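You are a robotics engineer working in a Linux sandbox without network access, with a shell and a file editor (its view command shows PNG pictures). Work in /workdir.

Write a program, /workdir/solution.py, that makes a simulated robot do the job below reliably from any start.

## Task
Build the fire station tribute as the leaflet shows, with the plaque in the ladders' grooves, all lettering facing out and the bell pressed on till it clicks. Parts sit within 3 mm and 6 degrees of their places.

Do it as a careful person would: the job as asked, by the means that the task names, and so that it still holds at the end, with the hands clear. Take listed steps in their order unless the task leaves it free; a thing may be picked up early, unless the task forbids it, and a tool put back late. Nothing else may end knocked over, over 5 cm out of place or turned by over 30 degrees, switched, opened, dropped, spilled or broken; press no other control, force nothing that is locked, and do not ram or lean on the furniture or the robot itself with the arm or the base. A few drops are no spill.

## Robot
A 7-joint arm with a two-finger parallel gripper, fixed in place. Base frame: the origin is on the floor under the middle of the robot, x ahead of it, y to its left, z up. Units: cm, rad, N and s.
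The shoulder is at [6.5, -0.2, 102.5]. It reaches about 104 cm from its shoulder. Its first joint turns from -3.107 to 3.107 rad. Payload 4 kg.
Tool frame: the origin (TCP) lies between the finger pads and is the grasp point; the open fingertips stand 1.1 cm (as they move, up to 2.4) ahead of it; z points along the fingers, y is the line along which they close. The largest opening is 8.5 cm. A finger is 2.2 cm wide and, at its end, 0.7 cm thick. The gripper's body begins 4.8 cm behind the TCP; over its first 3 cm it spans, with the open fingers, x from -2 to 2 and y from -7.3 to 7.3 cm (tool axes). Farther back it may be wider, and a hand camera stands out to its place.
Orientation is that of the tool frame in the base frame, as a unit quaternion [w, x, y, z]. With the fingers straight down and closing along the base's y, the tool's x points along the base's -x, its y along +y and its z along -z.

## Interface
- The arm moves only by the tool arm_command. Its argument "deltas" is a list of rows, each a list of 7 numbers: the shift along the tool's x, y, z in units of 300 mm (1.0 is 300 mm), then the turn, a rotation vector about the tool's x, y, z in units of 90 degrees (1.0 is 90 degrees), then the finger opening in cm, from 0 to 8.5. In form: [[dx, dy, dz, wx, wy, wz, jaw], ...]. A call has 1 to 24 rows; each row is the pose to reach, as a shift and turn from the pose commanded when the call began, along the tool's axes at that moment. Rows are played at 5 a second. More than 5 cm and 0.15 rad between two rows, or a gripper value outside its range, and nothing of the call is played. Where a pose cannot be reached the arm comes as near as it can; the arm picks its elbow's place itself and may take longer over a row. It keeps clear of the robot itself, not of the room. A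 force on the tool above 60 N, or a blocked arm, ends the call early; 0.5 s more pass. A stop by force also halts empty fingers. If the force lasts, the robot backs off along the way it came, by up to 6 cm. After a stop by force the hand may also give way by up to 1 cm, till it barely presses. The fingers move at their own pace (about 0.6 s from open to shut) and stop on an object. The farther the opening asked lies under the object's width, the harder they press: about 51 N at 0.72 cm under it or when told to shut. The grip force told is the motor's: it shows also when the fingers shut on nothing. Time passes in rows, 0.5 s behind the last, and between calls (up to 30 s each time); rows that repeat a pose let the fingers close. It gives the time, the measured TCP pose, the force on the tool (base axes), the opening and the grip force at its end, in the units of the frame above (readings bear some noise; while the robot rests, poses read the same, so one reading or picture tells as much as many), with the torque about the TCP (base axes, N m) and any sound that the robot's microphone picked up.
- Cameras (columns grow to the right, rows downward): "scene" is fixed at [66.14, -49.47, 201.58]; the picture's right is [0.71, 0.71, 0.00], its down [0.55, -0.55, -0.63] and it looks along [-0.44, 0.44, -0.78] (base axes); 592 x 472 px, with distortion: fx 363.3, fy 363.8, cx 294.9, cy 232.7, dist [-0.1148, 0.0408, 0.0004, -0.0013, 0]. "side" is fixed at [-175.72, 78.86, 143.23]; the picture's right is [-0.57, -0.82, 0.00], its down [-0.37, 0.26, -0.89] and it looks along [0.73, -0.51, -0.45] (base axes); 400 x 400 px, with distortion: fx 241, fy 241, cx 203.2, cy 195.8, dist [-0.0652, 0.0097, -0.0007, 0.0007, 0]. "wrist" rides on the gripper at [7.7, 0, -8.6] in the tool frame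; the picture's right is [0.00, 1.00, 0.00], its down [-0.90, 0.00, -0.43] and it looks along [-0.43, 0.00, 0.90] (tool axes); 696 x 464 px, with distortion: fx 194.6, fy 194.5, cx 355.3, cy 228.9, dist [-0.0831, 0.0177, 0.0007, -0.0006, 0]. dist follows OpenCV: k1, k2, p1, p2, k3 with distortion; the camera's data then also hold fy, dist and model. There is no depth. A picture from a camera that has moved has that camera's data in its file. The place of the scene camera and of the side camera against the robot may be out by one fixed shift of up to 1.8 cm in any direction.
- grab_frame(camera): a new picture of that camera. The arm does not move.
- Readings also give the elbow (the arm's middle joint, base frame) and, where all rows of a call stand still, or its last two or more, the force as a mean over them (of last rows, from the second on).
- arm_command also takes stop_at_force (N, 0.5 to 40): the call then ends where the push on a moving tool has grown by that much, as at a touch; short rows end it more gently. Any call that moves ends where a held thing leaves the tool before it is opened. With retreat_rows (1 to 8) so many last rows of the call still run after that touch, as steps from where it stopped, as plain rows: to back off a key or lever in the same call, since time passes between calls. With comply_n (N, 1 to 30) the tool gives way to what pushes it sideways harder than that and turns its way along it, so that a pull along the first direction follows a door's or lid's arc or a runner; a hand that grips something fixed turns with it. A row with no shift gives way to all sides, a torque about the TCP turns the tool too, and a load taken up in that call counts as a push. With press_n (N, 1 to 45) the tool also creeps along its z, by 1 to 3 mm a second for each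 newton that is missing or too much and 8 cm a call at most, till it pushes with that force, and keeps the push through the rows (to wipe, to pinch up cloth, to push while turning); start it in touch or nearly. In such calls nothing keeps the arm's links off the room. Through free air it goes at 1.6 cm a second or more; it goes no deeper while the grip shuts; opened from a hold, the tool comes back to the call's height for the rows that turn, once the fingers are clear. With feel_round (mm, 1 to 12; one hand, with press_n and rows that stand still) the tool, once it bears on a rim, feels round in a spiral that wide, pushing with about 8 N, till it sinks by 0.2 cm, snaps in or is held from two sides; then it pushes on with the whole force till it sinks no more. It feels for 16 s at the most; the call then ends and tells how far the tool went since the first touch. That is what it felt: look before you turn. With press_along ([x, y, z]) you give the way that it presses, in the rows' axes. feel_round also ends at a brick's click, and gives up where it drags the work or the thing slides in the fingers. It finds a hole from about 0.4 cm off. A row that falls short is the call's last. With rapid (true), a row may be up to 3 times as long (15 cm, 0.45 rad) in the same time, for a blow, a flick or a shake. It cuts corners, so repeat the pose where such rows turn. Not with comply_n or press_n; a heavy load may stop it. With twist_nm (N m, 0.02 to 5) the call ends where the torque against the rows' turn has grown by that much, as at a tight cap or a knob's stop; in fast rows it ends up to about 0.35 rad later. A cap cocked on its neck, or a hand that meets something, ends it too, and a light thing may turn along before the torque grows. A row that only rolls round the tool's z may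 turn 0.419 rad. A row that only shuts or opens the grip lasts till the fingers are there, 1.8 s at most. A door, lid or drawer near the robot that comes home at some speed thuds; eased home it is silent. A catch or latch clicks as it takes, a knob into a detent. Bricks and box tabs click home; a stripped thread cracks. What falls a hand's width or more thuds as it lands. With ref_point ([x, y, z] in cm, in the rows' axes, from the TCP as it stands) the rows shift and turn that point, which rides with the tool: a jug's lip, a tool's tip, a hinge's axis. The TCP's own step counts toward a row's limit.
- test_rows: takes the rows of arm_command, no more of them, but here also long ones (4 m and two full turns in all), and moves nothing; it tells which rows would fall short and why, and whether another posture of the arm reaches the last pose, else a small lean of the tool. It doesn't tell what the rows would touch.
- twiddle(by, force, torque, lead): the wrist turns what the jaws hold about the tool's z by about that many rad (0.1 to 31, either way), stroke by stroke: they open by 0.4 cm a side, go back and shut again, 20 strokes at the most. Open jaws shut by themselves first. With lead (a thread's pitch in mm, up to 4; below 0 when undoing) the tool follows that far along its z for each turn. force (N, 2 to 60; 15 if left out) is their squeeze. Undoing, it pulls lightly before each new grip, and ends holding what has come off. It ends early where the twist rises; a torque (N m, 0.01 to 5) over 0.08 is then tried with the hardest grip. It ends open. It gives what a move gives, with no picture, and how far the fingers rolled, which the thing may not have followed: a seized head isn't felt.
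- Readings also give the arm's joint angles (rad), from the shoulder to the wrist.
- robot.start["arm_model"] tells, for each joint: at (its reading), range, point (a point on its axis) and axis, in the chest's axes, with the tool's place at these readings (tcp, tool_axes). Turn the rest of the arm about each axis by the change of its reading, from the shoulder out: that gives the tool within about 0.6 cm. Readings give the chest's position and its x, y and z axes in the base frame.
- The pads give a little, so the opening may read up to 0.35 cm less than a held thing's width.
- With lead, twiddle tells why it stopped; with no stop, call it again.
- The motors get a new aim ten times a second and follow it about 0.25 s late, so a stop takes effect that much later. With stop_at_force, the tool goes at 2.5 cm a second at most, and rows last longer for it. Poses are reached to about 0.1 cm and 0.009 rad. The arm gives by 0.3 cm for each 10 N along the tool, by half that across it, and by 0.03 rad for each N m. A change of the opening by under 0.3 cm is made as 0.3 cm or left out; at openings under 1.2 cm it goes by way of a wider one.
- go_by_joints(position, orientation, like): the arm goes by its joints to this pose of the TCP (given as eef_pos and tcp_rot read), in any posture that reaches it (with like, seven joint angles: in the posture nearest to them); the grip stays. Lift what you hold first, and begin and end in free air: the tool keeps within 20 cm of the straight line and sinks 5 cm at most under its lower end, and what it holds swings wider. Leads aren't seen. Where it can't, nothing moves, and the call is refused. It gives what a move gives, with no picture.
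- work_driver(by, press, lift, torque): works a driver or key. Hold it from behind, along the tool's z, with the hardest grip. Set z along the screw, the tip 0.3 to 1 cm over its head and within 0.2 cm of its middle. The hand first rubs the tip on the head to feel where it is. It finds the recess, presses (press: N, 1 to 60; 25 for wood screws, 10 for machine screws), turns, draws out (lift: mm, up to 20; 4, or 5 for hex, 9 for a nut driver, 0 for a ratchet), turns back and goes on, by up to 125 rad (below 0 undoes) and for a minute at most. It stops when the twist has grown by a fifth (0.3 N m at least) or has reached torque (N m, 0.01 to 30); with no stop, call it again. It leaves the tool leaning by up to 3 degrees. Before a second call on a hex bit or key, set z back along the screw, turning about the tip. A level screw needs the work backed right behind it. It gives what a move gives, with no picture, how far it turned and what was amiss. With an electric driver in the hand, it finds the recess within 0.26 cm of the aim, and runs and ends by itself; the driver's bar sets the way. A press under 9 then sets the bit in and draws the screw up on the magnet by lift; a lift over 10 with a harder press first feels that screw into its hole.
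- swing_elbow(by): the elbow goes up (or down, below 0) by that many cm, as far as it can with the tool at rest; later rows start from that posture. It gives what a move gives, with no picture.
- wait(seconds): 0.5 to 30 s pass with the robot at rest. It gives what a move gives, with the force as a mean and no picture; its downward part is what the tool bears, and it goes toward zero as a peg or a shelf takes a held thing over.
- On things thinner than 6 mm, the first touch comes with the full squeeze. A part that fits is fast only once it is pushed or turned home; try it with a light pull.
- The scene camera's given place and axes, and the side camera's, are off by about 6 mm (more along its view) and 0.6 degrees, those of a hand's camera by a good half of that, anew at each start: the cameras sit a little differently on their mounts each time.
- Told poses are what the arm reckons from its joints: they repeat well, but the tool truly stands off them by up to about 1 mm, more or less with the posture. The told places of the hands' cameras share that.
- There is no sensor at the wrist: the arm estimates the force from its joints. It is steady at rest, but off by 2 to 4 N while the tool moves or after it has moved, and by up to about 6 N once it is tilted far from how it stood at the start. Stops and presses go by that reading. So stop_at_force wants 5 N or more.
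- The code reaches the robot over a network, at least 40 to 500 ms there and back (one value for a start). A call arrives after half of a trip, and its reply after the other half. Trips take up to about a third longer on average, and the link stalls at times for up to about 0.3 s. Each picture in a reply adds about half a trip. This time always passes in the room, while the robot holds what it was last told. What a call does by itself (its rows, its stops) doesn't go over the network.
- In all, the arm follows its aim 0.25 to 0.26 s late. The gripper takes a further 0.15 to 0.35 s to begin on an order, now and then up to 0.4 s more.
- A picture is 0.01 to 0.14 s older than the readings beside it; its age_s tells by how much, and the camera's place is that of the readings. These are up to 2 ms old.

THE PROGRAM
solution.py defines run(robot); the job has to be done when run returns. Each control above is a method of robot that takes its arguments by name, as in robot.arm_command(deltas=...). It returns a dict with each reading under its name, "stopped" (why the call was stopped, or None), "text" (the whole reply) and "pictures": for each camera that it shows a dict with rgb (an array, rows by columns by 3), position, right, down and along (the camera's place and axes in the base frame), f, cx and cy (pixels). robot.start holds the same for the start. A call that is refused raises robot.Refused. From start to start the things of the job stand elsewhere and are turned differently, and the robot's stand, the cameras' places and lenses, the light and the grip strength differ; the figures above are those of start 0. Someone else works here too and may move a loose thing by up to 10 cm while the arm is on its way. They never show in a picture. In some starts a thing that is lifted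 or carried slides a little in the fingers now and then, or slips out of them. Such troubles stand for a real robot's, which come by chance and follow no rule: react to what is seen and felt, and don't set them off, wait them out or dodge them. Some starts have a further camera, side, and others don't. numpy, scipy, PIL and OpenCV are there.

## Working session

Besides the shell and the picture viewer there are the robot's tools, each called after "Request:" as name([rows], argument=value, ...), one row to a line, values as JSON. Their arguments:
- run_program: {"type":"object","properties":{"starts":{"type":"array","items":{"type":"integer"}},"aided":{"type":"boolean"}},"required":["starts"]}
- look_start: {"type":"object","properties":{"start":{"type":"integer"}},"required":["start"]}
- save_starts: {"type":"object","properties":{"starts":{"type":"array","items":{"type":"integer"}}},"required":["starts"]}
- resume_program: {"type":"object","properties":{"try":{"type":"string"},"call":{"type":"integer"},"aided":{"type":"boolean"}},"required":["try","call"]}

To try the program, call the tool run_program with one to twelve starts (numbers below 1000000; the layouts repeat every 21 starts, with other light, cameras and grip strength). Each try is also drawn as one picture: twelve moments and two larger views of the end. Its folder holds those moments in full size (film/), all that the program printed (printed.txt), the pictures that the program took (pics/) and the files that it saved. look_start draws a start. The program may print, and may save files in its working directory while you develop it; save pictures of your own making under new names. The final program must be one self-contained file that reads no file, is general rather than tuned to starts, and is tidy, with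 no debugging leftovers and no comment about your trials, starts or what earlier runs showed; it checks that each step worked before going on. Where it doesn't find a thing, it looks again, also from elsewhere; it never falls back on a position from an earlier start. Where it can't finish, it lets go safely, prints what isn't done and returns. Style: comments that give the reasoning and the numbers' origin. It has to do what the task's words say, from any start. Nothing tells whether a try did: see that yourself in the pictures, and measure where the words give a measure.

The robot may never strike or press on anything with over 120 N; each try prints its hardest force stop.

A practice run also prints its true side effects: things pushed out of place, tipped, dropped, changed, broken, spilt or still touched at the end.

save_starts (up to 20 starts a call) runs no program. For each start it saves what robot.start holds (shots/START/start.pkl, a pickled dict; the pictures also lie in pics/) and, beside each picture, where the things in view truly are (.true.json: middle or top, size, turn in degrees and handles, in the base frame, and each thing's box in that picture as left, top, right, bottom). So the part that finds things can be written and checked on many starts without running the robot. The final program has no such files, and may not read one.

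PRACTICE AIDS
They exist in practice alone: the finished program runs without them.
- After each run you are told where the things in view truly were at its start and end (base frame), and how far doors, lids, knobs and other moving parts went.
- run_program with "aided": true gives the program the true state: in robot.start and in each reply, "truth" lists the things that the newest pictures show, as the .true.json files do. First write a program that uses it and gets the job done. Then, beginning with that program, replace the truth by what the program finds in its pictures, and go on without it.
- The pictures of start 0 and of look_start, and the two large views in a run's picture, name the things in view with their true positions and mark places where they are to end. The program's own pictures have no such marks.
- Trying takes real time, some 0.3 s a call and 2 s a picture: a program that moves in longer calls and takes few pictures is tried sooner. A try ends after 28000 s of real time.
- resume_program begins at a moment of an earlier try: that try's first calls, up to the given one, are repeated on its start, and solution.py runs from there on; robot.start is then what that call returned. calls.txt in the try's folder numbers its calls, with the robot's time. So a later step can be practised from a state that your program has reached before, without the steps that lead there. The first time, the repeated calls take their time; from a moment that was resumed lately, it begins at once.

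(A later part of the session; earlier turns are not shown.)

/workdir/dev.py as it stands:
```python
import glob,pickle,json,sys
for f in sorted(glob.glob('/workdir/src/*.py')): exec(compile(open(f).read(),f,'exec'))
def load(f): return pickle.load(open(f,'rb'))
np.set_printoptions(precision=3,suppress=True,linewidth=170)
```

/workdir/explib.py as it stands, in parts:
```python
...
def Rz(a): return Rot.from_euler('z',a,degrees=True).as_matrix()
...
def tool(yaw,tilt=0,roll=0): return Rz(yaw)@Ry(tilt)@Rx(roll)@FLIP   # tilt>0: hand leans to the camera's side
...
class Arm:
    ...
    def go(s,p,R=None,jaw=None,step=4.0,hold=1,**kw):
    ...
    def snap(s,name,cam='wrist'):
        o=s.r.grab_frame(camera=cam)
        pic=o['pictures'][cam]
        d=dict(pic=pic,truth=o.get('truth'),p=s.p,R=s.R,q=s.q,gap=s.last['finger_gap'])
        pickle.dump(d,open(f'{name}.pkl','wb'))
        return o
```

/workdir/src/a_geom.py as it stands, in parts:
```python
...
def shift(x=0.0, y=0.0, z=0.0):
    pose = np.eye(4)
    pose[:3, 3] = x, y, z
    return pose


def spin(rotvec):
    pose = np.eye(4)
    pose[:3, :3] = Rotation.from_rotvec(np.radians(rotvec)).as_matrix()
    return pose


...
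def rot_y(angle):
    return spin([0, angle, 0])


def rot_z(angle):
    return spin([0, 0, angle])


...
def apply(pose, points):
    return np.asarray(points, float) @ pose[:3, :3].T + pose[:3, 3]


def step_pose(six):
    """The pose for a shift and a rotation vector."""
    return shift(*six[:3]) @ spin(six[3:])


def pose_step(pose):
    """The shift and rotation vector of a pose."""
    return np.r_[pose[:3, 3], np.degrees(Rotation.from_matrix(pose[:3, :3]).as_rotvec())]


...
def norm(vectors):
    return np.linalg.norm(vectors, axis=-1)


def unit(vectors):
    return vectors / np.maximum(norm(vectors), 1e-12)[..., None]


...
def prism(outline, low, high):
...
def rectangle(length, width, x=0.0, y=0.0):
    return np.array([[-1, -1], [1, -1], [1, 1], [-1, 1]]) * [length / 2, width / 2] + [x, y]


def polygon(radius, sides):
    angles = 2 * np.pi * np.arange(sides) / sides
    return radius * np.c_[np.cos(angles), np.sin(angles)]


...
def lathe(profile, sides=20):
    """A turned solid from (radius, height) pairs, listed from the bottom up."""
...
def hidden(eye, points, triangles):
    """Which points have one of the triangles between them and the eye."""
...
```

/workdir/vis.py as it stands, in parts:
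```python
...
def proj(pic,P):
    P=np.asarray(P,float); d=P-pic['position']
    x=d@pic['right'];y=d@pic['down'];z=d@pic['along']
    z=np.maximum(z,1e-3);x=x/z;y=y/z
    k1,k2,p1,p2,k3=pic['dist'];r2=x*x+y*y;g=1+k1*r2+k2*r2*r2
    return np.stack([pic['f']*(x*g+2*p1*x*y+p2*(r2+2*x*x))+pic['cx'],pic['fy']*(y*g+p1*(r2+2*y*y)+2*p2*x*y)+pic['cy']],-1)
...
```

```bash
cd /workdir; cat > src/b_view.py <<'E'


# ---------------------------------------------------------------------------------------------
# Pictures, and fitting shapes to their edges
# ---------------------------------------------------------------------------------------------

# The hand camera in the tool frame, from the robot's description; calibration refines it.
MOUNT = np.eye(4)
MOUNT[:3] = np.c_[[0, 1, 0], unit(np.array([-0.9027, 0, -0.4303])),
                  unit(np.array([-0.4303, 0, 0.9027])), [7.7, 0, -8.6]]


class View:
    """One picture with its camera's pose and lens."""

    def __init__(self, picture):
        axes = np.c_[picture["right"], picture["down"], picture["along"]]
        self.told = shift(*picture["position"])
        self.told[:3, :3] = Rotation.from_matrix(axes).as_matrix()
        self.camera = self.told
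        self.tool = self.told @ inv(MOUNT)
        self.focal = np.array([picture["f"], picture.get("fy", picture["f"])])
        self.centre = np.array([picture["cx"], picture["cy"]])
        self.dist = np.asarray(picture.get("dist", np.zeros(5)), float)
        self.rgb = np.asarray(picture["rgb"], np.float32)
        self.fingers = np.zeros((0, 3, 3))

    @property
    def eye(self):
        return self.camera[:3, 3]

    def project(self, points):
        local = (np.asarray(points, float) - self.eye) @ self.camera[:3, :3]
        depth = np.maximum(local[..., 2], 1e-3)
        x, y = (np.clip(local[..., i] / depth, -3, 3) for i in (0, 1))
        k1, k2, p1, p2, k3 = self.dist
        r2 = x * x + y * y
        gain = 1 + r2 * (k1 + r2 * (k2 + r2 * k3))
        bent = np.stack([x * gain + 2 * p1 * x * y + p2 * (r2 + 2 * x * x),
                         y * gain + 2 * p2 * x * y + p1 * (r2 + 2 * y * y)], -1)
        return bent * self.focal + self.centre

    def inside(self, pixels, margin=2):
        size = np.array(self.rgb.shape[1::-1])
        return ((pixels > margin) & (pixels < size - 1 - margin)).all(-1)

    def sample(self, pixels, image=None):
        """Values at a 2-D array of pixel places."""
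        pixels = pixels.astype(np.float32)
        return cv2.remap(self.rgb if image is None else image, pixels[..., 0], pixels[..., 1],
                         cv2.INTER_CUBIC, borderMode=cv2.BORDER_REPLICATE)


def edge_points(view, shape, pose, blockers, spacing=2.0):
    """Points, some pixels apart, on the edges that the view shows: (points, directions)."""
    eye = apply(inv(pose), view.eye)
    a, b, n1, n2 = shape.edges.transpose(1, 0, 2)
    sight = unit(eye - (a + b) / 2)
    front1, front2 = (sight * n1).sum(1) > 0, (sight * n2).sum(1) > 0
    shown = np.where(shape.crease, front1 | front2, front1 != front2)
    a, b = a[shown], b[shown]
    length = norm(view.project(apply(pose, a)) - view.project(apply(pose, b)))
    count = np.clip(np.round(length / spacing), 1, 60).astype(int)
    owner = np.repeat(np.arange(len(a)), count)
    share = (np.arange(len(owner)) - (np.cumsum(count) - count)[owner] + 0.5) / count[owner]
    points = a[owner] + (b - a)[owner] * share[:, None]
    world = apply(pose, points)
    seen = (view.inside(view.project(world), 6) & ~hidden(eye, points, shape.triangles)
            & ~hidden(view.eye, world, np.r_[blockers, view.fingers]))
    return points[seen], unit(b - a)[owner][seen]


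PROFILE_STEP = 0.25


def edge_profiles(view, points, directions, reach):
    """The colour change across each edge point: (pixels, normals, offsets, strengths)."""
    pixels = view.project(points)
    along = unit(view.project(points + 0.01 * directions) - pixels)
    normals = along[:, ::-1] * [1, -1]
    offsets = np.arange(-reach - 0.75, reach + 0.76, PROFILE_STEP)
    line = pixels[:, None] + offsets[None, :, None] * normals[:, None]
    colours = sum(view.sample(line + side * along[:, None]) for side in (-0.9, 0, 0.9)) / 3
    change = colours[:, 6:] - colours[:, :-6]
    return pixels, normals, offsets[3:-3], norm(change) / 1.5


def edge_peaks(offsets, strengths, width):
    """The strongest change near each point: (offset in pixels, weight)."""
    middle = strengths[:, 1:-1]
    peak = (middle >= strengths[:, :-2]) & (middle > strengths[:, 2:])
    score = middle * peak * np.exp(-0.5 * (offsets[1:-1] / width) ** 2)
    rows, best = np.arange(len(score)), score.argmax(1) + 1
    # The middle of the peak's upper half is steadier under grain than its top.
    height = strengths[rows, best]
    near = np.abs(offsets - offsets[best][:, None]) <= 1.0
    mass = np.maximum(strengths - 0.7 * height[:, None], 0) * near + 1e-9
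    found = (mass * offsets).sum(1) / mass.sum(1)
    weight = height ** 2 / (height ** 2 + 12.0 ** 2) * (score.max(1) > 0)
    return found, weight
E
cat > ba.py <<'E'
from dev import *
from scipy.optimize import least_squares
def overlay(view,shape,pose,blockers=np.zeros((0,3,3)),f=3,im=None,col=(0,255,0)):
    if im is None: im=cv2.resize(view.rgb[:,:,::-1].astype(np.uint8),None,fx=f,fy=f,interpolation=cv2.INTER_CUBIC)
    p,_=edge_points(view,shape,pose,blockers,1.5)
    for q in (view.project(apply(pose,p))+.5)*f-.5: cv2.circle(im,(int(round(q[0])),int(round(q[1]))),0,col,-1)
    return im
def dark_ok(view,pix):
    m=cv2.dilate((cv2.GaussianBlur(view.rgb,(0,0),1).max(2)<75).astype(np.uint8)&(np.abs(view.rgb[...,0]-view.rgb[...,1])<18),np.ones((9,9),np.uint8))
    return m[np.round(pix[:,1]).astype(int),np.round(pix[:,0]).astype(int)]==0
def adjust(views,build,x0,sig,names,widths=(4,2.5,1.5,1,1),dark=True,verbose=True):
    """build(x) sets the cameras and returns (shape,pose). Topology must not change."""
    x=np.array(x0,float); x0=x.copy(); sig=np.array(sig,float)
    for w in widths:
        sh,pose=build(x); obs=[]
        for v in views:
            P,D=edge_points(v,sh,pose,np.zeros((0,3,3)))
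            if len(P)==0: obs.append(None); continue
            a,b=sh.edges[:,0],sh.edges[:,1]; d=b-a
            t=((P[:,None]-a)*d).sum(2)/np.maximum((d*d).sum(1),1e-12); e=norm(P[:,None]-a-t[...,None]*d)+((t<0)|(t>1))
            own=e.argmin(1); t=t[np.arange(len(P)),own]
            pix,n,off,S=edge_profiles(v,apply(pose,P),D@pose[:3,:3].T,2*w+1)
            f,wt=edge_peaks(off,S,w)
            if dark: wt=wt*dark_ok(v,pix)
            obs.append((own,t,pix+n*f[:,None],n,wt))
        def res(x,split=False):
            sh,pose=build(x); r=[]
            for v,o in zip(views,obs):
                if o is None: r.append(np.zeros(0)); continue
                own,t,q,n,wt=o
                P=sh.edges[own,0]+(sh.edges[own,1]-sh.edges[own,0])*t[:,None]
                r.append(((v.project(apply(pose,P))-q)*n).sum(1))
            return r if split else np.concatenate(r)
        W=np.concatenate([o[4] for o in obs if o is not None])
        for it in range(2):
            r=res(x); J=np.array([(res(x+1e-3*e)-r)/1e-3 for e in np.eye(len(x))]).T
            dx=np.zeros(len(x))
            for k in range(8):
                ww=W/(1+((r+J@dx)/(0.35*w))**2)/0.5**2
                H=J.T@(J*ww[:,None])+np.diag(1/sig**2)
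                dx=-np.linalg.solve(H,J.T@(ww*r)+(x-x0)/sig**2)
            x+=dx
    r=res(x); 
    if verbose:
        print('med abs',np.median(np.abs(r[W>.3])), [round(float(np.median(np.abs(a[o[4]>.3]))),2) for a,o in zip(res(x,True),obs) if o is not None])
        sd=np.sqrt(np.diag(np.linalg.inv(H)))
        print('; '.join(f'{n}={a:.3f}±{s:.3f}' for n,a,s in zip(names,x,sd)))
    return x
E
cat > t1.py <<'E'
from ba import *
D=[load(f'runs/004_start0/b{i}.pkl') for i in range(20)]
views=[View(d['pic']) for d in D]
names='cx cy cz rx ry rz x y z yaw R1 h1 R2 su sv sl sw'.split()
for mode in (0,1,2):
    def build(x):
        for i,(v,d) in enumerate(zip(views,D)):
            T=np.eye(4);T[:3,:3]=d['R'];T[:3,3]=d['p']
            if mode!=1: T=v.tool
            if mode==2: T=step_pose(np.r_[x[17+6*i:20+6*i],0,0,0])@T@spin(x[20+6*i:23+6*i])
            v.camera=T@shift(*x[:3])@MOUNT@spin(x[3:6])
        R1,h1,R2,su,sv,sl,sw=x[10:17]
        sh=prism(polygon(R1,6),0,h1)+prism(polygon(R2,6),h1,3)+rim(rectangle(sl,sw,su,sv),3)+rim(rectangle(sl,sw,-su,sv),3)
        return sh,shift(*x[6:9])@rot_z(x[9])
    x0=[0,0.5,0,0,0,0,49,46.2,74.9,-45,10,1.2,8,3.9,1.6,2.3,1.1] if mode==0 else list(x[:17])
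    sig=[1]*17
    if mode==2: x0+=[0]*120; sig+=[.05,.05,.05,.1,.1,.1]*20
    x=adjust(views,build,x0,sig,names,widths=(6,4,2.5,1.5,1,1) if mode==0 else (1.5,1,1))
    if mode==2: print(x[17:].reshape(-1,6))
sh,pose=build(x)
pickle.dump((x,[v.camera for v in views],pose),open('cal0.pkl','wb'))
cv2.imwrite('pics/m.png',np.hstack([overlay(views[i],sh,pose,f=2)[:700,300:1100] for i in (7,8)]))
E
time python3 t1.py
```

```text
med abs 0.18837591442090612 [0.17, 0.14, 0.25, 0.16, 0.12, 0.26, 0.18, 0.16, 0.14, 0.16, 0.18, 0.24, 0.24, 0.3, 0.26, 0.2, 0.16, 0.14, 0.15, 0.21]
cx=-0.010±0.003; cy=0.538±0.003; cz=-0.136±0.004; rx=-0.187±0.009; ry=-0.051±0.009; rz=-0.216±0.010; x=49.045±0.001; y=46.213±0.001; z=74.855±0.004; yaw=-44.988±0.014; R1=9.991±0.003; h1=1.192±0.004; R2=7.996±0.002; su=3.902±0.002; sv=1.606±0.002; sl=2.267±0.003; sw=1.077±0.002
med abs 0.19278549091567707 [0.22, 0.22, 0.17, 0.18, 0.13, 0.17, 0.32, 0.2, 0.17, 0.15, 0.23, 0.25, 0.21, 0.15, 0.18, 0.26, 0.17, 0.18, 0.18, 0.18]
cx=-0.023±0.003; cy=0.542±0.003; cz=-0.133±0.004; rx=-0.159±0.009; ry=-0.064±0.009; rz=-0.262±0.010; x=48.996±0.001; y=46.171±0.001; z=74.857±0.004; yaw=-44.918±0.014; R1=10.015±0.003; h1=1.158±0.004; R2=8.002±0.002; su=3.904±0.002; sv=1.603±0.002; sl=2.269±0.003; sw=1.082±0.002
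med abs 0.1254231178792891 [0.1, 0.12, 0.2, 0.14, 0.13, 0.14, 0.13, 0.13, 0.12, 0.11, 0.13, 0.19, 0.1, 0.11, 0.17, 0.1, 0.11, 0.13, 0.12, 0.12]
cx=-0.031±0.018; cy=0.563±0.018; cz=-0.161±0.063; rx=-0.119±0.031; ry=-0.127±0.053; rz=-0.115±0.107; x=49.058±0.013; y=46.217±0.012; z=74.886±0.063; yaw=-45.104±0.115; R1=9.994±0.020; h1=1.168±0.006; R2=7.989±0.016; su=3.899±0.008; sv=1.602±0.004; sl=2.266±0.005; sw=1.081±0.003
[[ 0.029  0.002  0.012 -0.058 -0.038 -0.021]
 [ 0.006  0.     0.017 -0.079 -0.016  0.051]
 [ 0.01  -0.03  -0.007 -0.013  0.012 -0.007]
 [-0.003 -0.026 -0.001  0.087 -0.027 -0.057]
 [ 0.011  0.002  0.003  0.021 -0.025 -0.02 ]
 [-0.029  0.006  0.007  0.126 -0.035  0.027]
 [ 0.016 -0.01   0.003  0.144 -0.001 -0.081]
 [ 0.006 -0.007 -0.015  0.02   0.107 -0.017]
 [-0.011 -0.002  0.017 -0.119 -0.045  0.047]
 [ 0.002  0.002  0.015  0.016 -0.154  0.002]
 [-0.015  0.002 -0.003 -0.069 -0.105  0.015]
 [-0.01  -0.035  0.015 -0.134 -0.05   0.016]
 [-0.018  0.016 -0.001 -0.007  0.043  0.033]
 [-0.005  0.031 -0.034 -0.047  0.143  0.005]
 [ 0.001  0.038 -0.015  0.05   0.033 -0.008]
 [-0.005  0.007 -0.021  0.093  0.087 -0.064]
 [-0.007 -0.004 -0.023  0.116  0.068 -0.003]
 [ 0.002 -0.     0.017 -0.023  0.021 -0.015]
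 [ 0.027  0.021 -0.012 -0.046 -0.01  -0.01 ]
 [-0.008 -0.013  0.026 -0.079 -0.01   0.11 ]]
real	0m10.812s
user	0m13.077s
sys	0m0.285s
```

View /workdir/pics/m.png

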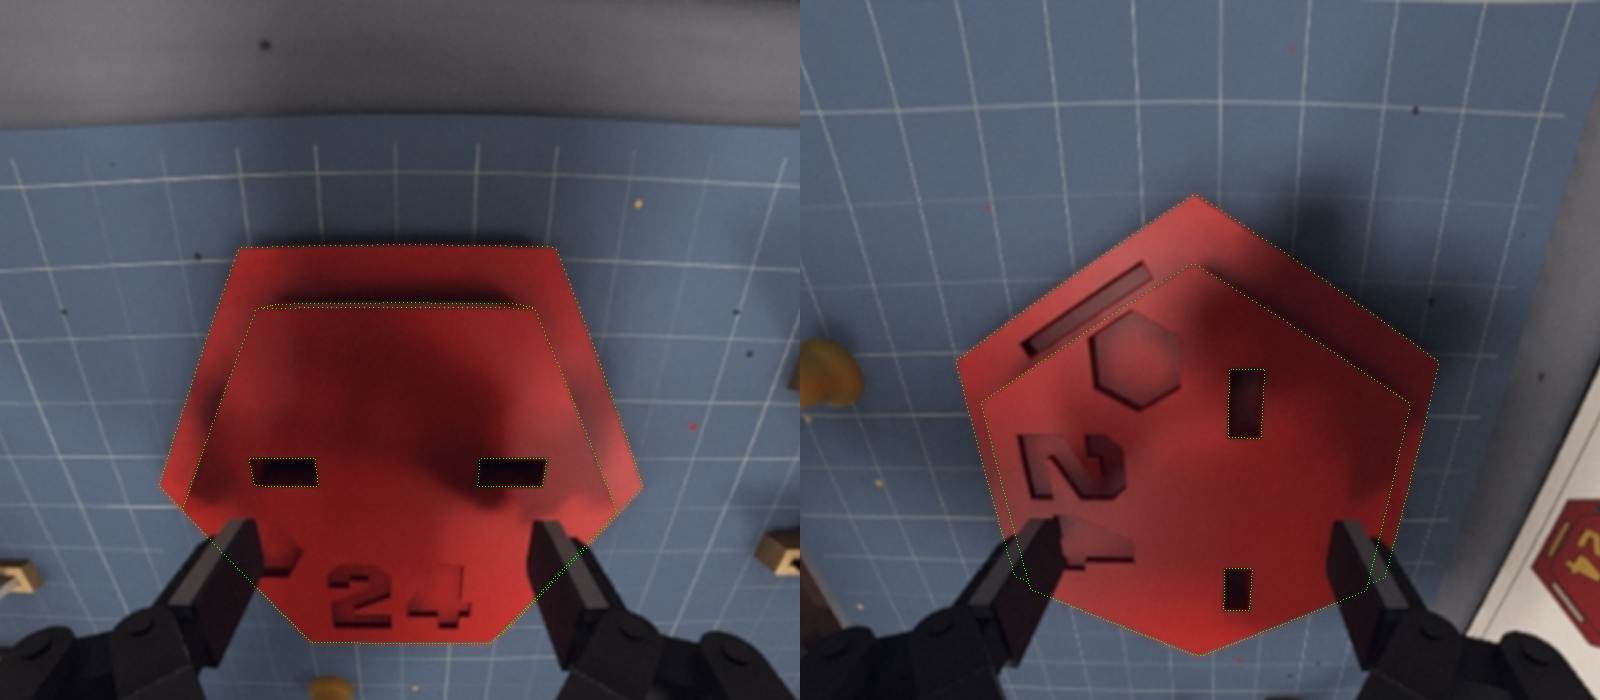

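```bash
cd /workdir; cat >> ba.py <<'E'
def rect(view,pose,ur,vr,ppc):
    u=np.arange(ur[0],ur[1],1/ppc);v=np.arange(vr[1],vr[0],-1/ppc)
    P=np.stack(np.broadcast_arrays(u[None,:],v[:,None],0.0),-1)
    return view.sample(view.project(apply(pose,P)))[:,:,::-1].clip(0,255).astype(np.uint8)
def grid(im,ur,vr,ppc,step=1):
    im=im.copy()
    for u in np.arange(np.ceil(ur[0]),ur[1],step):
        x=int(round((u-ur[0])*ppc)); cv2.putText(im,f'{u:g}',(x+2,12),0,.4,(0,255,0),1)
        for v in np.arange(np.ceil(vr[0]),vr[1],step):
            y=int(round((vr[1]-v)*ppc)); cv2.drawMarker(im,(x,y),(0,255,0),0,5,1)
    for v in np.arange(np.ceil(vr[0]),vr[1],step):
        y=int(round((vr[1]-v)*ppc)); cv2.putText(im,f'{v:g}',(2,y-2),0,.4,(0,255,0),1)
    return im
def tile(ims,n):
    h=max(i.shape[0] for i in ims);w=max(i.shape[1] for i in ims)
    ims=[np.pad(i,((0,h-i.shape[0]),(0,w-i.shape[1]),(0,0))) for i in ims]
    while len(ims)%n: ims.append(ims[0]*0)
    return np.vstack([np.hstack(ims[i:i+n]) for i in range(0,len(ims),n)])
E
cat > t2.py <<'E'
from ba import *
D=[load(f'runs/004_start0/b{i}.pkl') for i in range(20)]
views=[View(d['pic']) for d in D]
x,cams,pose=load('cal0.pkl')
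names='cx cy cz rx ry rz x y z yaw'.split()
sh=prism(polygon(10,6),0,1.2)+prism(polygon(8,6),1.2,3)+rim(rectangle(2.27,1.08,3.9,1.6),3)+rim(rectangle(2.27,1.08,-3.9,1.6),3)
for al in (0,.3,.5,.7,1):
    def build(x):
        for i,(v,d) in enumerate(zip(views,D)):
            T=np.eye(4);T[:3,:3]=d['R'];T[:3,3]=d['p']
            T=v.tool@step_pose(al*pose_step(inv(v.tool)@T))
            v.camera=T@shift(*x[:3])@MOUNT@spin(x[3:6])
        return sh,shift(*x[6:9])@rot_z(x[9])
    adjust(views,build,x[:10],[1]*10,names,widths=(1.5,1))
for v,c in zip(views,cams): v.camera=c
# pockets
TWO=np.array([(-1.2,-1.7),(1.2,-1.7),(1.2,-1.0),(-0.4,-1.0),(1.2,-0.1),(1.2,1.2),(0.7,1.7),(-0.7,1.7),(-1.2,1.2),(-1.2,0.55),(-0.45,0.55),(-0.45,0.95),(0.45,0.95),(0.45,0.5),(-1.2,-0.3)])
im=np.mean([rect(views[i],pose@shift(0,0,3),(-7.5,3.5),(-6.5,0.5),120).astype(float) for i in (12,13,14,8,6)],0)
im=np.clip((im-im.min())*2,0,255).astype(np.uint8)
cv2.imwrite('pics/m.png',grid(im,(-7.5,3.5),(-6.5,0.5),120,.5))
E
python3 t2.py | cut -c1-200
```

```text
med abs 0.19069793073141733 [0.16, 0.16, 0.23, 0.16, 0.13, 0.25, 0.19, 0.16, 0.14, 0.17, 0.2, 0.21, 0.31, 0.22, 0.25, 0.23, 0.17, 0.14, 0.17, 0.18]
cx=-0.008±0.002; cy=0.537±0.003; cz=-0.137±0.004; rx=-0.180±0.009; ry=-0.047±0.008; rz=-0.205±0.010; x=49.050±0.001; y=46.217±0.001; z=74.846±0.004; yaw=-44.995±0.014
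med abs 0.1706599004183042 [0.16, 0.16, 0.18, 0.16, 0.13, 0.21, 0.18, 0.15, 0.13, 0.16, 0.17, 0.17, 0.19, 0.17, 0.22, 0.23, 0.17, 0.14, 0.18, 0.13]
cx=-0.014±0.002; cy=0.537±0.003; cz=-0.136±0.004; rx=-0.170±0.008; ry=-0.046±0.008; rz=-0.212±0.010; x=49.034±0.001; y=46.204±0.001; z=74.847±0.004; yaw=-44.982±0.014
med abs 0.16983214748241254 [0.17, 0.18, 0.17, 0.16, 0.14, 0.2, 0.23, 0.15, 0.13, 0.16, 0.16, 0.18, 0.14, 0.16, 0.2, 0.25, 0.16, 0.15, 0.18, 0.12]
cx=-0.018±0.002; cy=0.536±0.003; cz=-0.135±0.004; rx=-0.164±0.008; ry=-0.047±0.008; rz=-0.220±0.010; x=49.023±0.001; y=46.195±0.001; z=74.848±0.004; yaw=-44.969±0.013
med abs 0.1775214153420674 [0.17, 0.2, 0.15, 0.17, 0.13, 0.2, 0.27, 0.16, 0.14, 0.17, 0.18, 0.2, 0.13, 0.17, 0.19, 0.26, 0.17, 0.17, 0.18, 0.12]
cx=-0.023±0.002; cy=0.536±0.003; cz=-0.134±0.004; rx=-0.156±0.008; ry=-0.047±0.008; rz=-0.228±0.010; x=49.012±0.001; y=46.186±0.001; z=74.849±0.004; yaw=-44.953±0.013
med abs 0.20631679993241356 [0.2, 0.25, 0.16, 0.19, 0.13, 0.21, 0.33, 0.21, 0.16, 0.16, 0.23, 0.25, 0.19, 0.19, 0.21, 0.3, 0.19, 0.19, 0.19, 0.18]
cx=-0.028±0.002; cy=0.538±0.003; cz=-0.134±0.004; rx=-0.149±0.009; ry=-0.053±0.009; rz=-0.249±0.010; x=48.996±0.001; y=46.172±0.001; z=74.852±0.004; yaw=-44.928±0.014
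```

View /workdir/pics/m.png

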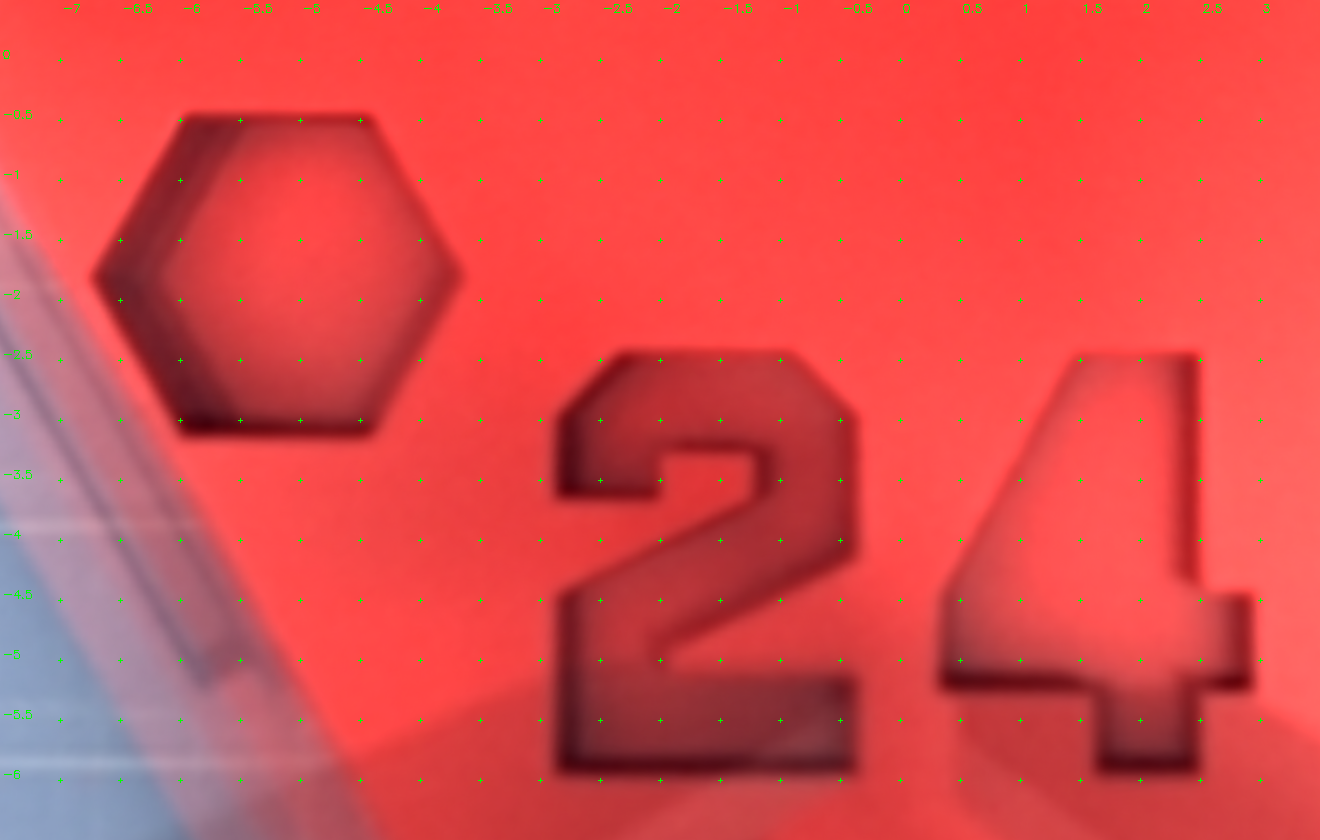

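```bash
cd /workdir; cat explib.py > solution.py; cat >> solution.py <<'E'
def run(robot):
    a=Arm(robot)
    B=Rz(-45); O=np.array([45.45,35.55,74.9])
    def T(yaw,tilt=0): return tool(yaw-45,tilt)
    def W(u,v,z): return O+B@np.array([u,v,z])
    def up(z=15): a.go([*a.p[:2],74.9+z])
    a.go(W(0,-4,22),T(180))
    for i,(u,v,z,y,t) in enumerate([(0,0,8,180,0),(0,0,8,90,0),(0,0,8,0,0),(0,0,8,-60,0),(0,-2,8,0,-25),(0,-2,8,180,25),(3,-7,5,180,0),(0,-4,5,240,0),(0,-4,5,-60,0)]):
        a.go(W(u,v,z),T(y,t)); a.snap(f'b{i}')
    a.go(W(0,0,8),T(90))
    for g in (8.5,6,3.4,1.5,0):
        a.go(W(0,0,8),T(90),jaw=g,hold=5); a.snap(f'g{g}')
    a.go(W(0,0,8),T(90),jaw=8.5,hold=5)
    def around(name,u,v,z,views,zs=15):
        for i,(y,t,back) in enumerate(views):
            d=np.array([np.cos(np.radians(y)),np.sin(np.radians(y))])*back
            if i==0: up(zs); a.go(W(u-d[0],v-d[1],zs),T(y,t))
            a.go(W(u-d[0],v-d[1],z),T(y,t)); a.snap(f'{name}{i}')
    V=[(180,0,5),(90,0,5),(0,0,5),(0,25,4),(180,25,4),(230,25,4)]
    around('four',-15.7,-2,4.6,[(90,0,5),(180,0,3),(0,0,3),(180,20,3),(230,20,3)])
    around('two',-31.7,-5.4,3.5,[(90,0,2),(0,0,5),(-30,0,5),(20,20,4)])
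    around('hyd',-30.2,-11.7,7,[(180,0,5),(90,0,5),(0,0,5),(0,30,2),(180,30,2),(230,30,2),(230,45,-1),(170,45,-1)])
    around('plate',-22.5,-6,6,[(0,0,3),(180,0,3),(230,25,0),(-40,25,0),(90,0,0)])
    around('lad',17.5,5,11.2,[(180,0,6),(90,0,6),(0,0,6),(0,25,5),(180,25,5),(230,25,5),(230,40,3),(-60,40,3)],16)
    around('plq',21.5,-4,11,[(180,0,6),(0,0,6),(230,25,3),(-60,25,3)],16)
    around('bell',29.2,-5.2,4.2,[(0,0,2),(-40,0,3),(-40,25,2)],16)
    around('beam',23.5,-13.6,4,[(180,0,3),(-50,0,2),(-50,25,2),(210,25,2)],16)
    up(20)
E
```

```text
(no output)
```

Request:
run_program(starts=[6], aided=true)

```text
start 6: the program ran to its end; ended at 303 s after 155 calls; force stops 0; side effects: none; picture: runs/006_start6/film.png
truly, at the start (base frame, cm): black name plate middle [30.3, 52.2, 76.4], turned -45.0 degrees; gold name plate middle [20.4, 42.3, 76.4], turned -45.0 degrees; white name plate middle [25.3, 47.2, 76.4], turned -45.0 degrees; gold number two block middle [19.2, 54.1, 75.6], turned -128.0 degrees; gold number four block middle [32.9, 45.2, 75.6], turned -144.0 degrees; grooved model ladder middle [61.4, 26.7, 79.7], turned -45.0 degrees; grooved model ladder middle [66.7, 21.4, 79.7], turned -45.0 degrees; finished plaque middle [57.8, 17.5, 78.6], turned -45.0 degrees; red top beam middle [52.4, 9.3, 75.9], turned -105.0 degrees; yellow model hydrant middle [15.8, 48.6, 77.6], turned -177.0 degrees; gold model bell middle [62.4, 11.2, 76.3], turned 57.0 degrees
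truly, at the end (base frame, cm): black name plate middle [30.3, 52.2, 76.4], turned -45.0 degrees; gold name plate middle [20.4, 42.3, 76.4], turned -45.0 degrees; white name plate middle [25.3, 47.2, 76.4], turned -45.0 degrees; gold number two block middle [19.2, 54.1, 75.6], turned -128.0 degrees; gold number four block middle [32.9, 45.2, 75.6], turned -144.0 degrees; grooved model ladder middle [61.4, 26.7, 79.7], turned -45.0 degrees; grooved model ladder middle [66.7, 21.4, 79.7], turned -45.0 degrees; finished plaque middle [57.8, 17.5, 78.6], turned -45.0 degrees; red top beam middle [52.4, 9.3, 75.9], turned -105.0 degrees; yellow model hydrant middle [15.5, 48.8, 77.6], turned -161.0 degrees; gold model bell middle [62.4, 11.2, 76.3], turned 57.0 degrees; blue project board middle [42.6, 32.7, 75.1], turned -45.0 degrees; large red hexagon base middle [45.5, 35.6, 76.4], turned -45.0 degrees; leaflet middle [67.5, 50.4, 87.3], turned -49.0 degrees
truly, parts that move: brown kit box left front ear turns from 90 (shut) to 0 (open) degrees: -0 at the start, -0 to -0 on the way, -0 at the end; brown kit box inner wall turns from 90 (shut) to 0 (open) degrees: -0 at the start, -0 to -0 on the way, -0 at the end
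y 0.4 cm and 0.087 rad)
joints allow a turn about the tool's z of: [2.618, -3.491]
chest position: [0.01, 0.01, 102.49]
chest axes: [[1.0, 0.0, 0.0], [0.0, 1.0, 0.0], [0.0, 0.0, 1.0]]
SHORT 6.851477472866494 t: 216.7
eef_pos: [59.52, 27.72, 85.8]
tcp_rot: [0.036, 0.959, 0.199, -0.198]
force: [-0.9, -0.2, -0.5]
moment: [0.04, -0.14, 0.13]
finger_gap: 8.53
finger_force: 0.1
joint angles: [0.457, 1.361, -0.047, 0.117, 0.01, 2.068, -0.065]
elbow: [43.1, 17.7, 111.28]
out of reach, approached as far as the arm can: row 1 (row 1: joint 6 at its end (1 is at the shoulder); short by 0.3 cm and 0.052 rad)
joints allow a turn about the tool's z of: [2.967, -3.142]
chest position: [0.01, 0.01, 102.49]
chest axes: [[1.0, 0.0, 0.0], [0.0, 1.0, 0.0], [0.0, 0.0, 1.0]]
SHORT 4.680963033220097 t: 221.7
eef_pos: [59.69, 27.31, 85.79]
tcp_rot: [0.078, 0.905, 0.371, -0.194]
force: [0.9, -0.9, -0.4]
moment: [0.05, 0.03, -0.09]
finger_gap: 8.53
finger_force: 0.0
joint angles: [0.52, 1.361, 0.009, 0.12, 0.106, 2.068, 0.291]
elbow: [41.99, 20.0, 111.19]
out of reach, approached as far as the arm can: row 2 (row 2: joint 6 at its end (1 is at the shoulder); short by 0.3 cm and 0.07 rad)
joints allow a turn about the tool's z of: [3.316, -2.793]
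chest position: [0.01, 0.01, 102.49]
chest axes: [[1.0, 0.0, 0.0], [0.0, 1.0, 0.0], [0.0, 0.0, 1.0]]
SHORT 3.4789139831645213 t: 223.3
eef_pos: [59.54, 27.32, 85.75]
tcp_rot: [0.075, 0.911, 0.354, -0.196]
force: [0.7, -1.6, -0.3]
moment: [0.22, 0.06, -0.14]
finger_gap: 8.53
finger_force: 0.1
joint angles: [0.515, 1.36, 0.003, 0.126, 0.098, 2.068, 0.257]
elbow: [42.11, 19.79, 111.29]
out of reach, approached as far as the arm can: row 1 (row 1: joint 6 at its end (1 is at the shoulder); short by 0.3 cm and 0.087 rad)
joints allow a turn about the tool's z of: [3.316, -2.793]
chest position: [0.01, 0.01, 102.49]
chest axes: [[1.0, 0.0, 0.0], [0.0, 1.0, 0.0], [0.0, 0.0, 1.0]]
SHORT 3.5854985706314384 t: 224.8
eef_pos: [59.39, 27.19, 87.32]
tcp_rot: [0.073, 0.912, 0.354, -0.193]
force: [0.9, -1.8, -0.1]
moment: [0.24, 0.03, -0.08]
finger_gap: 8.53
finger_force: 0.0
joint angles: [0.515, 1.314, 0.002, 0.176, 0.098, 2.056, 0.255]
elbow: [41.7, 19.61, 113.1]
out of reach, approached as far as the arm can: row 1 (row 1: joint 6 at its end (1 is at the shoulder); short by 0.9 cm and 0.0 rad)
joints allow a turn about the tool's z of: [3.316, -2.793]
chest position: [0.01, 0.01, 102.49]
chest axes: [[1.0, 0.0, 0.0], [0.0, 1.0, 0.0], [0.0, 0.0, 1.0]]
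```

```bash
cd /workdir; grep -E "SHORT|STOP" runs/006_start6/printed.txt | cut -c1-40 | tr '\n' ';'; cat > t3.py <<'E'
from ba import *
run='runs/006_start6'
views=[View(load(f'{run}/b{i}.pkl')['pic']) for i in range(9)]
names='cx cy cz rx ry rz x y z yaw'.split()
sh=prism(polygon(10,6),0,1.2)+prism(polygon(8,6),1.2,3)+rim(rectangle(2.27,1.08,3.9,1.6),3)+rim(rectangle(2.27,1.08,-3.9,1.6),3)
def build(x):
    for v in views: v.camera=v.tool@shift(*x[:3])@MOUNT@spin(x[3:6])
    return sh,shift(*x[6:9])@rot_z(x[9])
x=adjust(views,build,[0,0,0,0,0,0,45.45,35.55,74.9,-45],[1]*10,names,widths=(10,6,4,2.5,1.5,1,1))
pickle.dump((shift(*x[:3])@MOUNT@spin(x[3:6]),build(x)[1]),open('cal6.pkl','wb'))
E
python3 t3.py; cat >> ba.py <<'E'
def get6(n):
    M,B=load('cal6.pkl'); d=load(f'runs/006_start6/{n}.pkl'); v=View(d['pic']); v.camera=v.tool@M; v.gap=d['gap']; return v
def look(view,P,half,size=400,gain=1.0):
    """re-aimed pinhole crop round P with world-up upward"""
    z=unit(np.array(P)-view.eye); x=unit(np.cross(z,UP)); y=np.cross(z,x)
    pose=shift(*P); pose[:3,:3]=np.c_[x,-y,-z]
    return np.clip(rect(view,pose,(-half,half),(-half,half),size/2/half)[:size,:size]*gain,0,255).astype(np.uint8)
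E
python3 -c "
from ba import *
M,B=load('cal6.pkl')
ims=[look(get6(f'hyd{i}'),apply(B,[-30.2,-11.7,2.7]),3.3,330) for i in (0,1,3,4,5,7)]
ims+=[look(get6(f'lad{i}'),apply(B,[17.5,5,8.8]),2.2,330) for i in (0,1,2,3,4,5)]
ims+=[look(get6(f'beam{i}'),apply(B,[23.5,-13.6,1.8]),2,330) for i in (0,2,3)]+[look(get6(f'bell{i}'),apply(B,[29.2,-5.2,1.4]),2,330) for i in (0,1,2)]
cv2.imwrite('pics/m.png',tile(ims,6))
"
```

```text
SHORT 7.38769324491238 t: 209.8;SHORT 6.851477472866494 t: 216.7;SHORT 4.680963033220097 t: 221.7;SHORT 3.4789139831645213 t: 223.3;SHORT 3.5854985706314384 t: 224.8;med abs 0.25374627964218355 [0.2, 0.26, 0.29, 0.32, 0.21, 0.22, 0.27, 0.26, 0.29]
cx=-0.084±0.004; cy=-0.135±0.004; cz=0.274±0.006; rx=0.010±0.016; ry=-0.247±0.014; rz=-0.650±0.019; x=45.508±0.002; y=35.767±0.001; z=74.824±0.005; yaw=-44.987±0.024
```

View /workdir/pics/m.png

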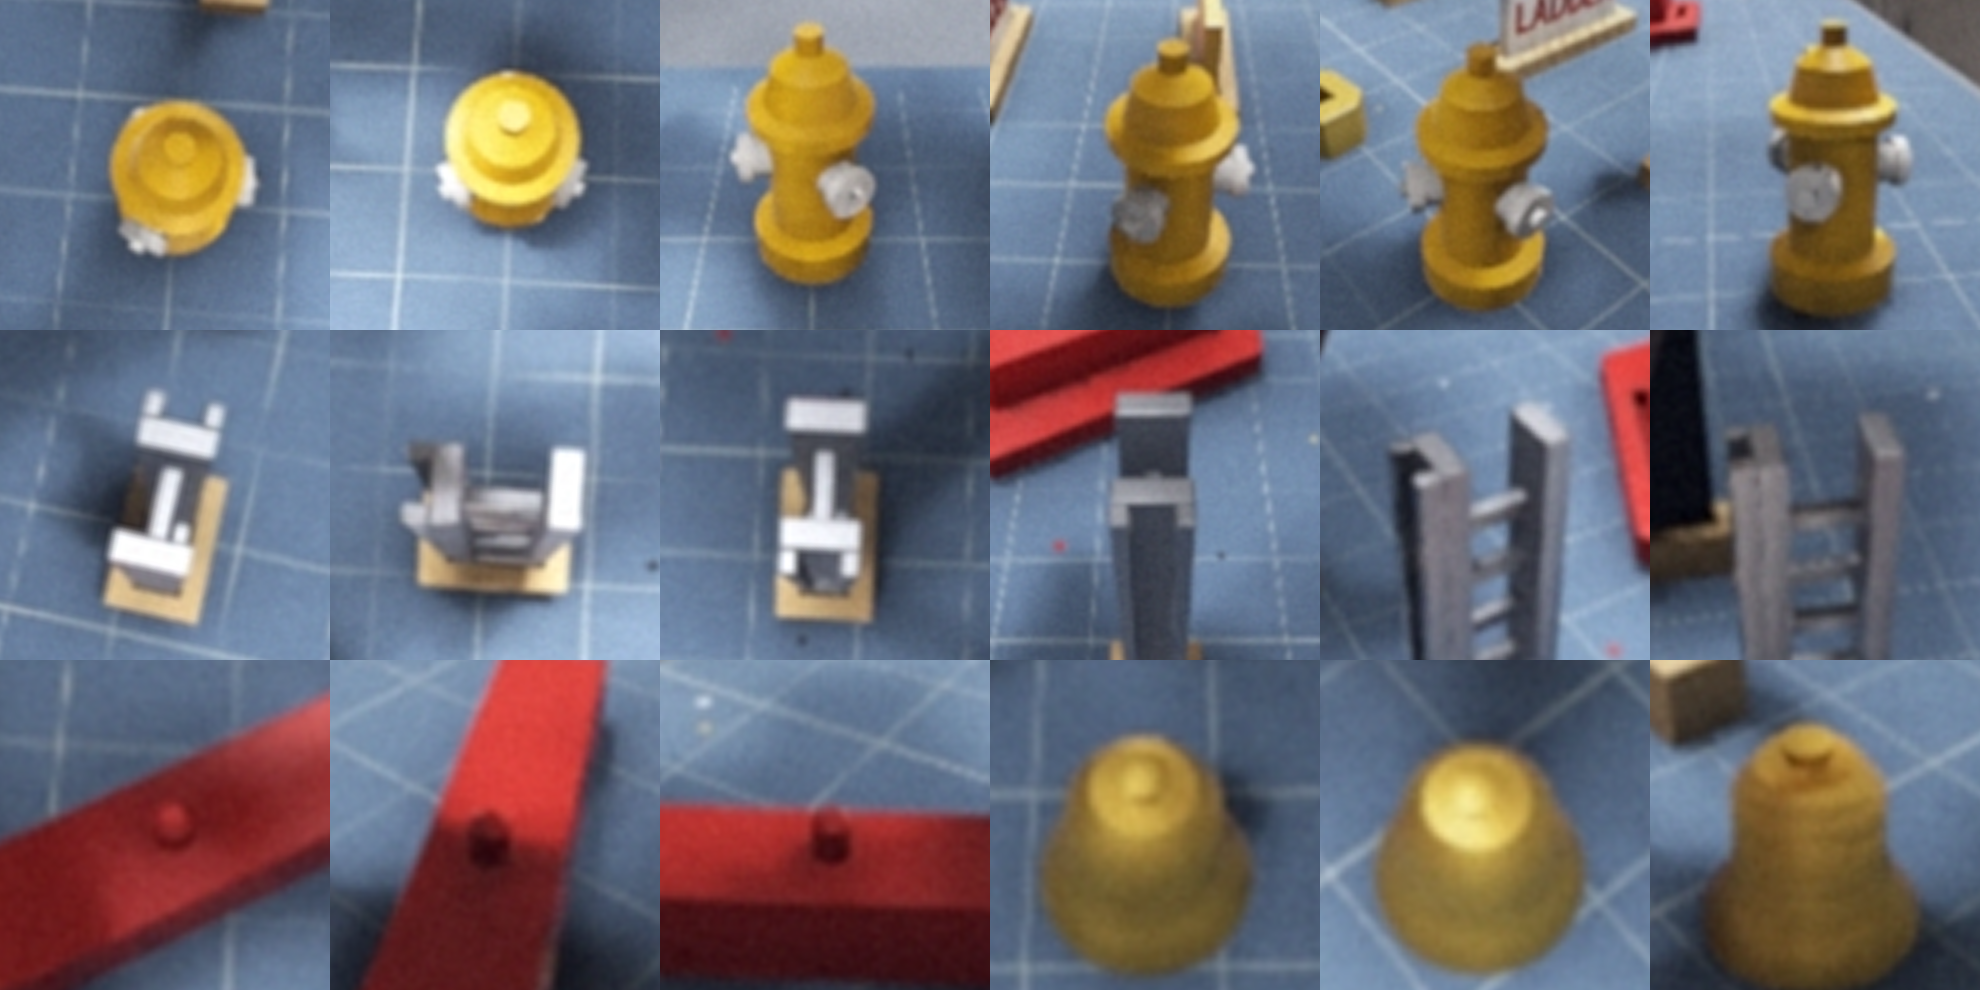

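```bash
cd /workdir; cat > t4.py <<'E'
from ba import *
M,B=load('cal6.pkl')
def fitobj(name,ids,mk,p0,x0,sg,nm,centre,half,widths=(3,2,1.5,1,1),dark=False):
    vs=[get6(f'{name}{i}') for i in ids]; base=[v.tool.copy() for v in vs]; n=len(x0)
    def build(x):
        for i,v in enumerate(vs): v.camera=shift(*x[4+n+3*i:7+n+3*i])@base[i]@M
        return mk(x[4:4+n]),B@shift(*x[:3])@rot_z(x[3])
    x=adjust(vs,build,list(p0)+list(x0)+[0]*3*len(vs),[.5,.5,.02,5]+list(sg)+[.03]*3*len(vs),'u v z yaw'.split()+nm,widths=widths,dark=dark)
    sh,pose=build(x); ims=[]
    for v in vs:
        im=overlay(v,sh,pose,f=5); c=(v.project(apply(pose,centre))*5).astype(int)
        im=np.pad(im,((half,half),(half,half),(0,0)))[c[1]:c[1]+2*half,c[0]:c[0]+2*half]
        ims.append(cv2.resize(im[::-1,::-1],(380,380),interpolation=cv2.INTER_AREA))
    return ims
if __name__=='__main__':
    def hyd(x):
        s=lathe([(x[0],0),(x[0],x[1]),(x[2],x[3]),(x[2],x[4]),(x[5],x[4]+.001),(x[5],x[6]),(x[7],x[8]),(x[9],x[10]),(x[11],x[12]),(x[11],5.5)],24)
        for k in range(3):
            s=s+lathe([(x[13],0.7),(x[13],x[14]),(x[18+k],x[14]+.001),(x[18+k],x[15]),(0.13,x[15]+.001),(.13,x[16])],12).at(rot_z(120*k-90)@shift(0,0,x[17])@rot_y(90))
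        return s
    ims=fitobj('hyd',range(6),hyd,[-30.2,-11.75,0,-132],[1.25,.65,.85,.9,3.7,1.2,3.95,.85,4.15,.65,4.8,.25,5.1,.38,1.15,1.4,1.55,2.7,.5,.5,.5],[.15]*21,'R h r h2 h3 Rf h4 rd h5 rd2 h6 rk h7 rn l1 l2 l3 hn ra rb rc'.split(),[0,0,2.7],300)
    def bell(x): return lathe([(x[0],0),(x[1],.25),(x[2],.6),(x[3],1.0),(x[4],1.5),(x[5],2.0),(x[6],2.3),(x[7],x[8]),(x[9],x[8]+.05),(x[9],2.8)],24)
    ims+=fitobj('bell',range(3),bell,[29.2,-5.2,0,0],[1.4,1.33,1.12,.97,.88,.83,.7,.5,2.5,.28],[.02]+[.15]*9,'0 .25 .6 1 1.5 2 2.3 r h rk'.split(),[0,0,1.4],220)
    def beam(x): return box(x[0],x[1],0,x[2])+lathe([(x[3],x[2]),(x[3],x[4])],12)
    ims+=fitobj('beam',range(4),beam,[23.5,-13.6,0,-60],[11.2,1.8,1.6,.2,2.0],[.2]*5,'l w h r hp'.split(),[0,0,1.4],500)
    def lad(x): return box(x[0],x[1],0,9.6,-x[2]+x[0]/2)+box(x[3],x[1],0,9.6,x[4])+box(x[5],x[6],0,9.6,x[2]-x[5]/2,x[1]/2-x[6]/2)+box(x[5],x[6],0,9.6,x[2]-x[5]/2,-x[1]/2+x[6]/2)+box(x[7],x[8],0,x[9])
    ims+=fitobj('lad',range(6),lad,[17.5,5,0,0],[.38,1,1.1,.38,.6,.3,.2,3.3,2.1,1.4],[.1]*7+[.3]*3,'rail w half rail2 c rib ribw hl hw hh'.split(),[0,0,7],300)
    cv2.imwrite('pics/m.png',tile(ims[:5]+ims[6:8]+ims[8:11]+ims[13:18],5))
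E
python3 t4.py
```

```text
med abs 0.8061970370300908 [0.78, 0.85, 0.8, 0.82, 0.86, 0.64]
u=-30.211±0.013; v=-11.834±0.013; z=0.022±0.014; yaw=-127.708±0.266; R=1.165±0.006; h=0.968±0.017; r=0.906±0.007; h2=0.629±0.022; h3=3.729±0.015; Rf=1.231±0.006; h4=3.728±0.028; rd=0.937±0.047; h5=4.141±0.093; rd2=0.651±0.005; h6=4.877±0.013; rk=0.146±0.005; h7=4.851±0.015; rn=0.304±0.012; l1=1.197±0.008; l2=1.408±0.006; l3=1.414±0.008; hn=2.674±0.013; ra=0.437±0.011; rb=0.416±0.011; rc=0.346±0.012
med abs 0.26208045514515127 [0.25, 0.26, 0.3]
u=29.223±0.022; v=-5.310±0.019; z=0.009±0.018; yaw=1.337±1.952; 0=1.410±0.006; .25=1.347±0.012; .6=1.123±0.044; 1=0.943±0.026; 1.5=0.985±0.012; 2=0.874±0.010; 2.3=0.688±0.023; r=0.400±0.045; h=2.694±0.081; rk=0.473±0.008
med abs 0.17824180127245887 [0.17, 0.14, 0.25, 0.18]
u=23.539±0.015; v=-13.683±0.017; z=0.015±0.017; yaw=-60.365±0.027; l=11.227±0.021; w=1.795±0.005; h=1.321±0.008; r=0.234±0.006; hp=1.819±0.014
med abs 0.3006975366658985 [0.14, 0.32, 0.23, 0.3, 0.31, 0.36]
u=17.521±0.013; v=4.969±0.013; z=0.016±0.014; yaw=-0.456±0.106; rail=0.390±0.005; w=0.972±0.005; half=1.093±0.003; rail2=0.356±0.006; c=0.580±0.004; rib=0.361±0.007; ribw=0.202±0.004; hl=3.330±0.011; hw=2.151±0.009; hh=1.146±0.018
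```

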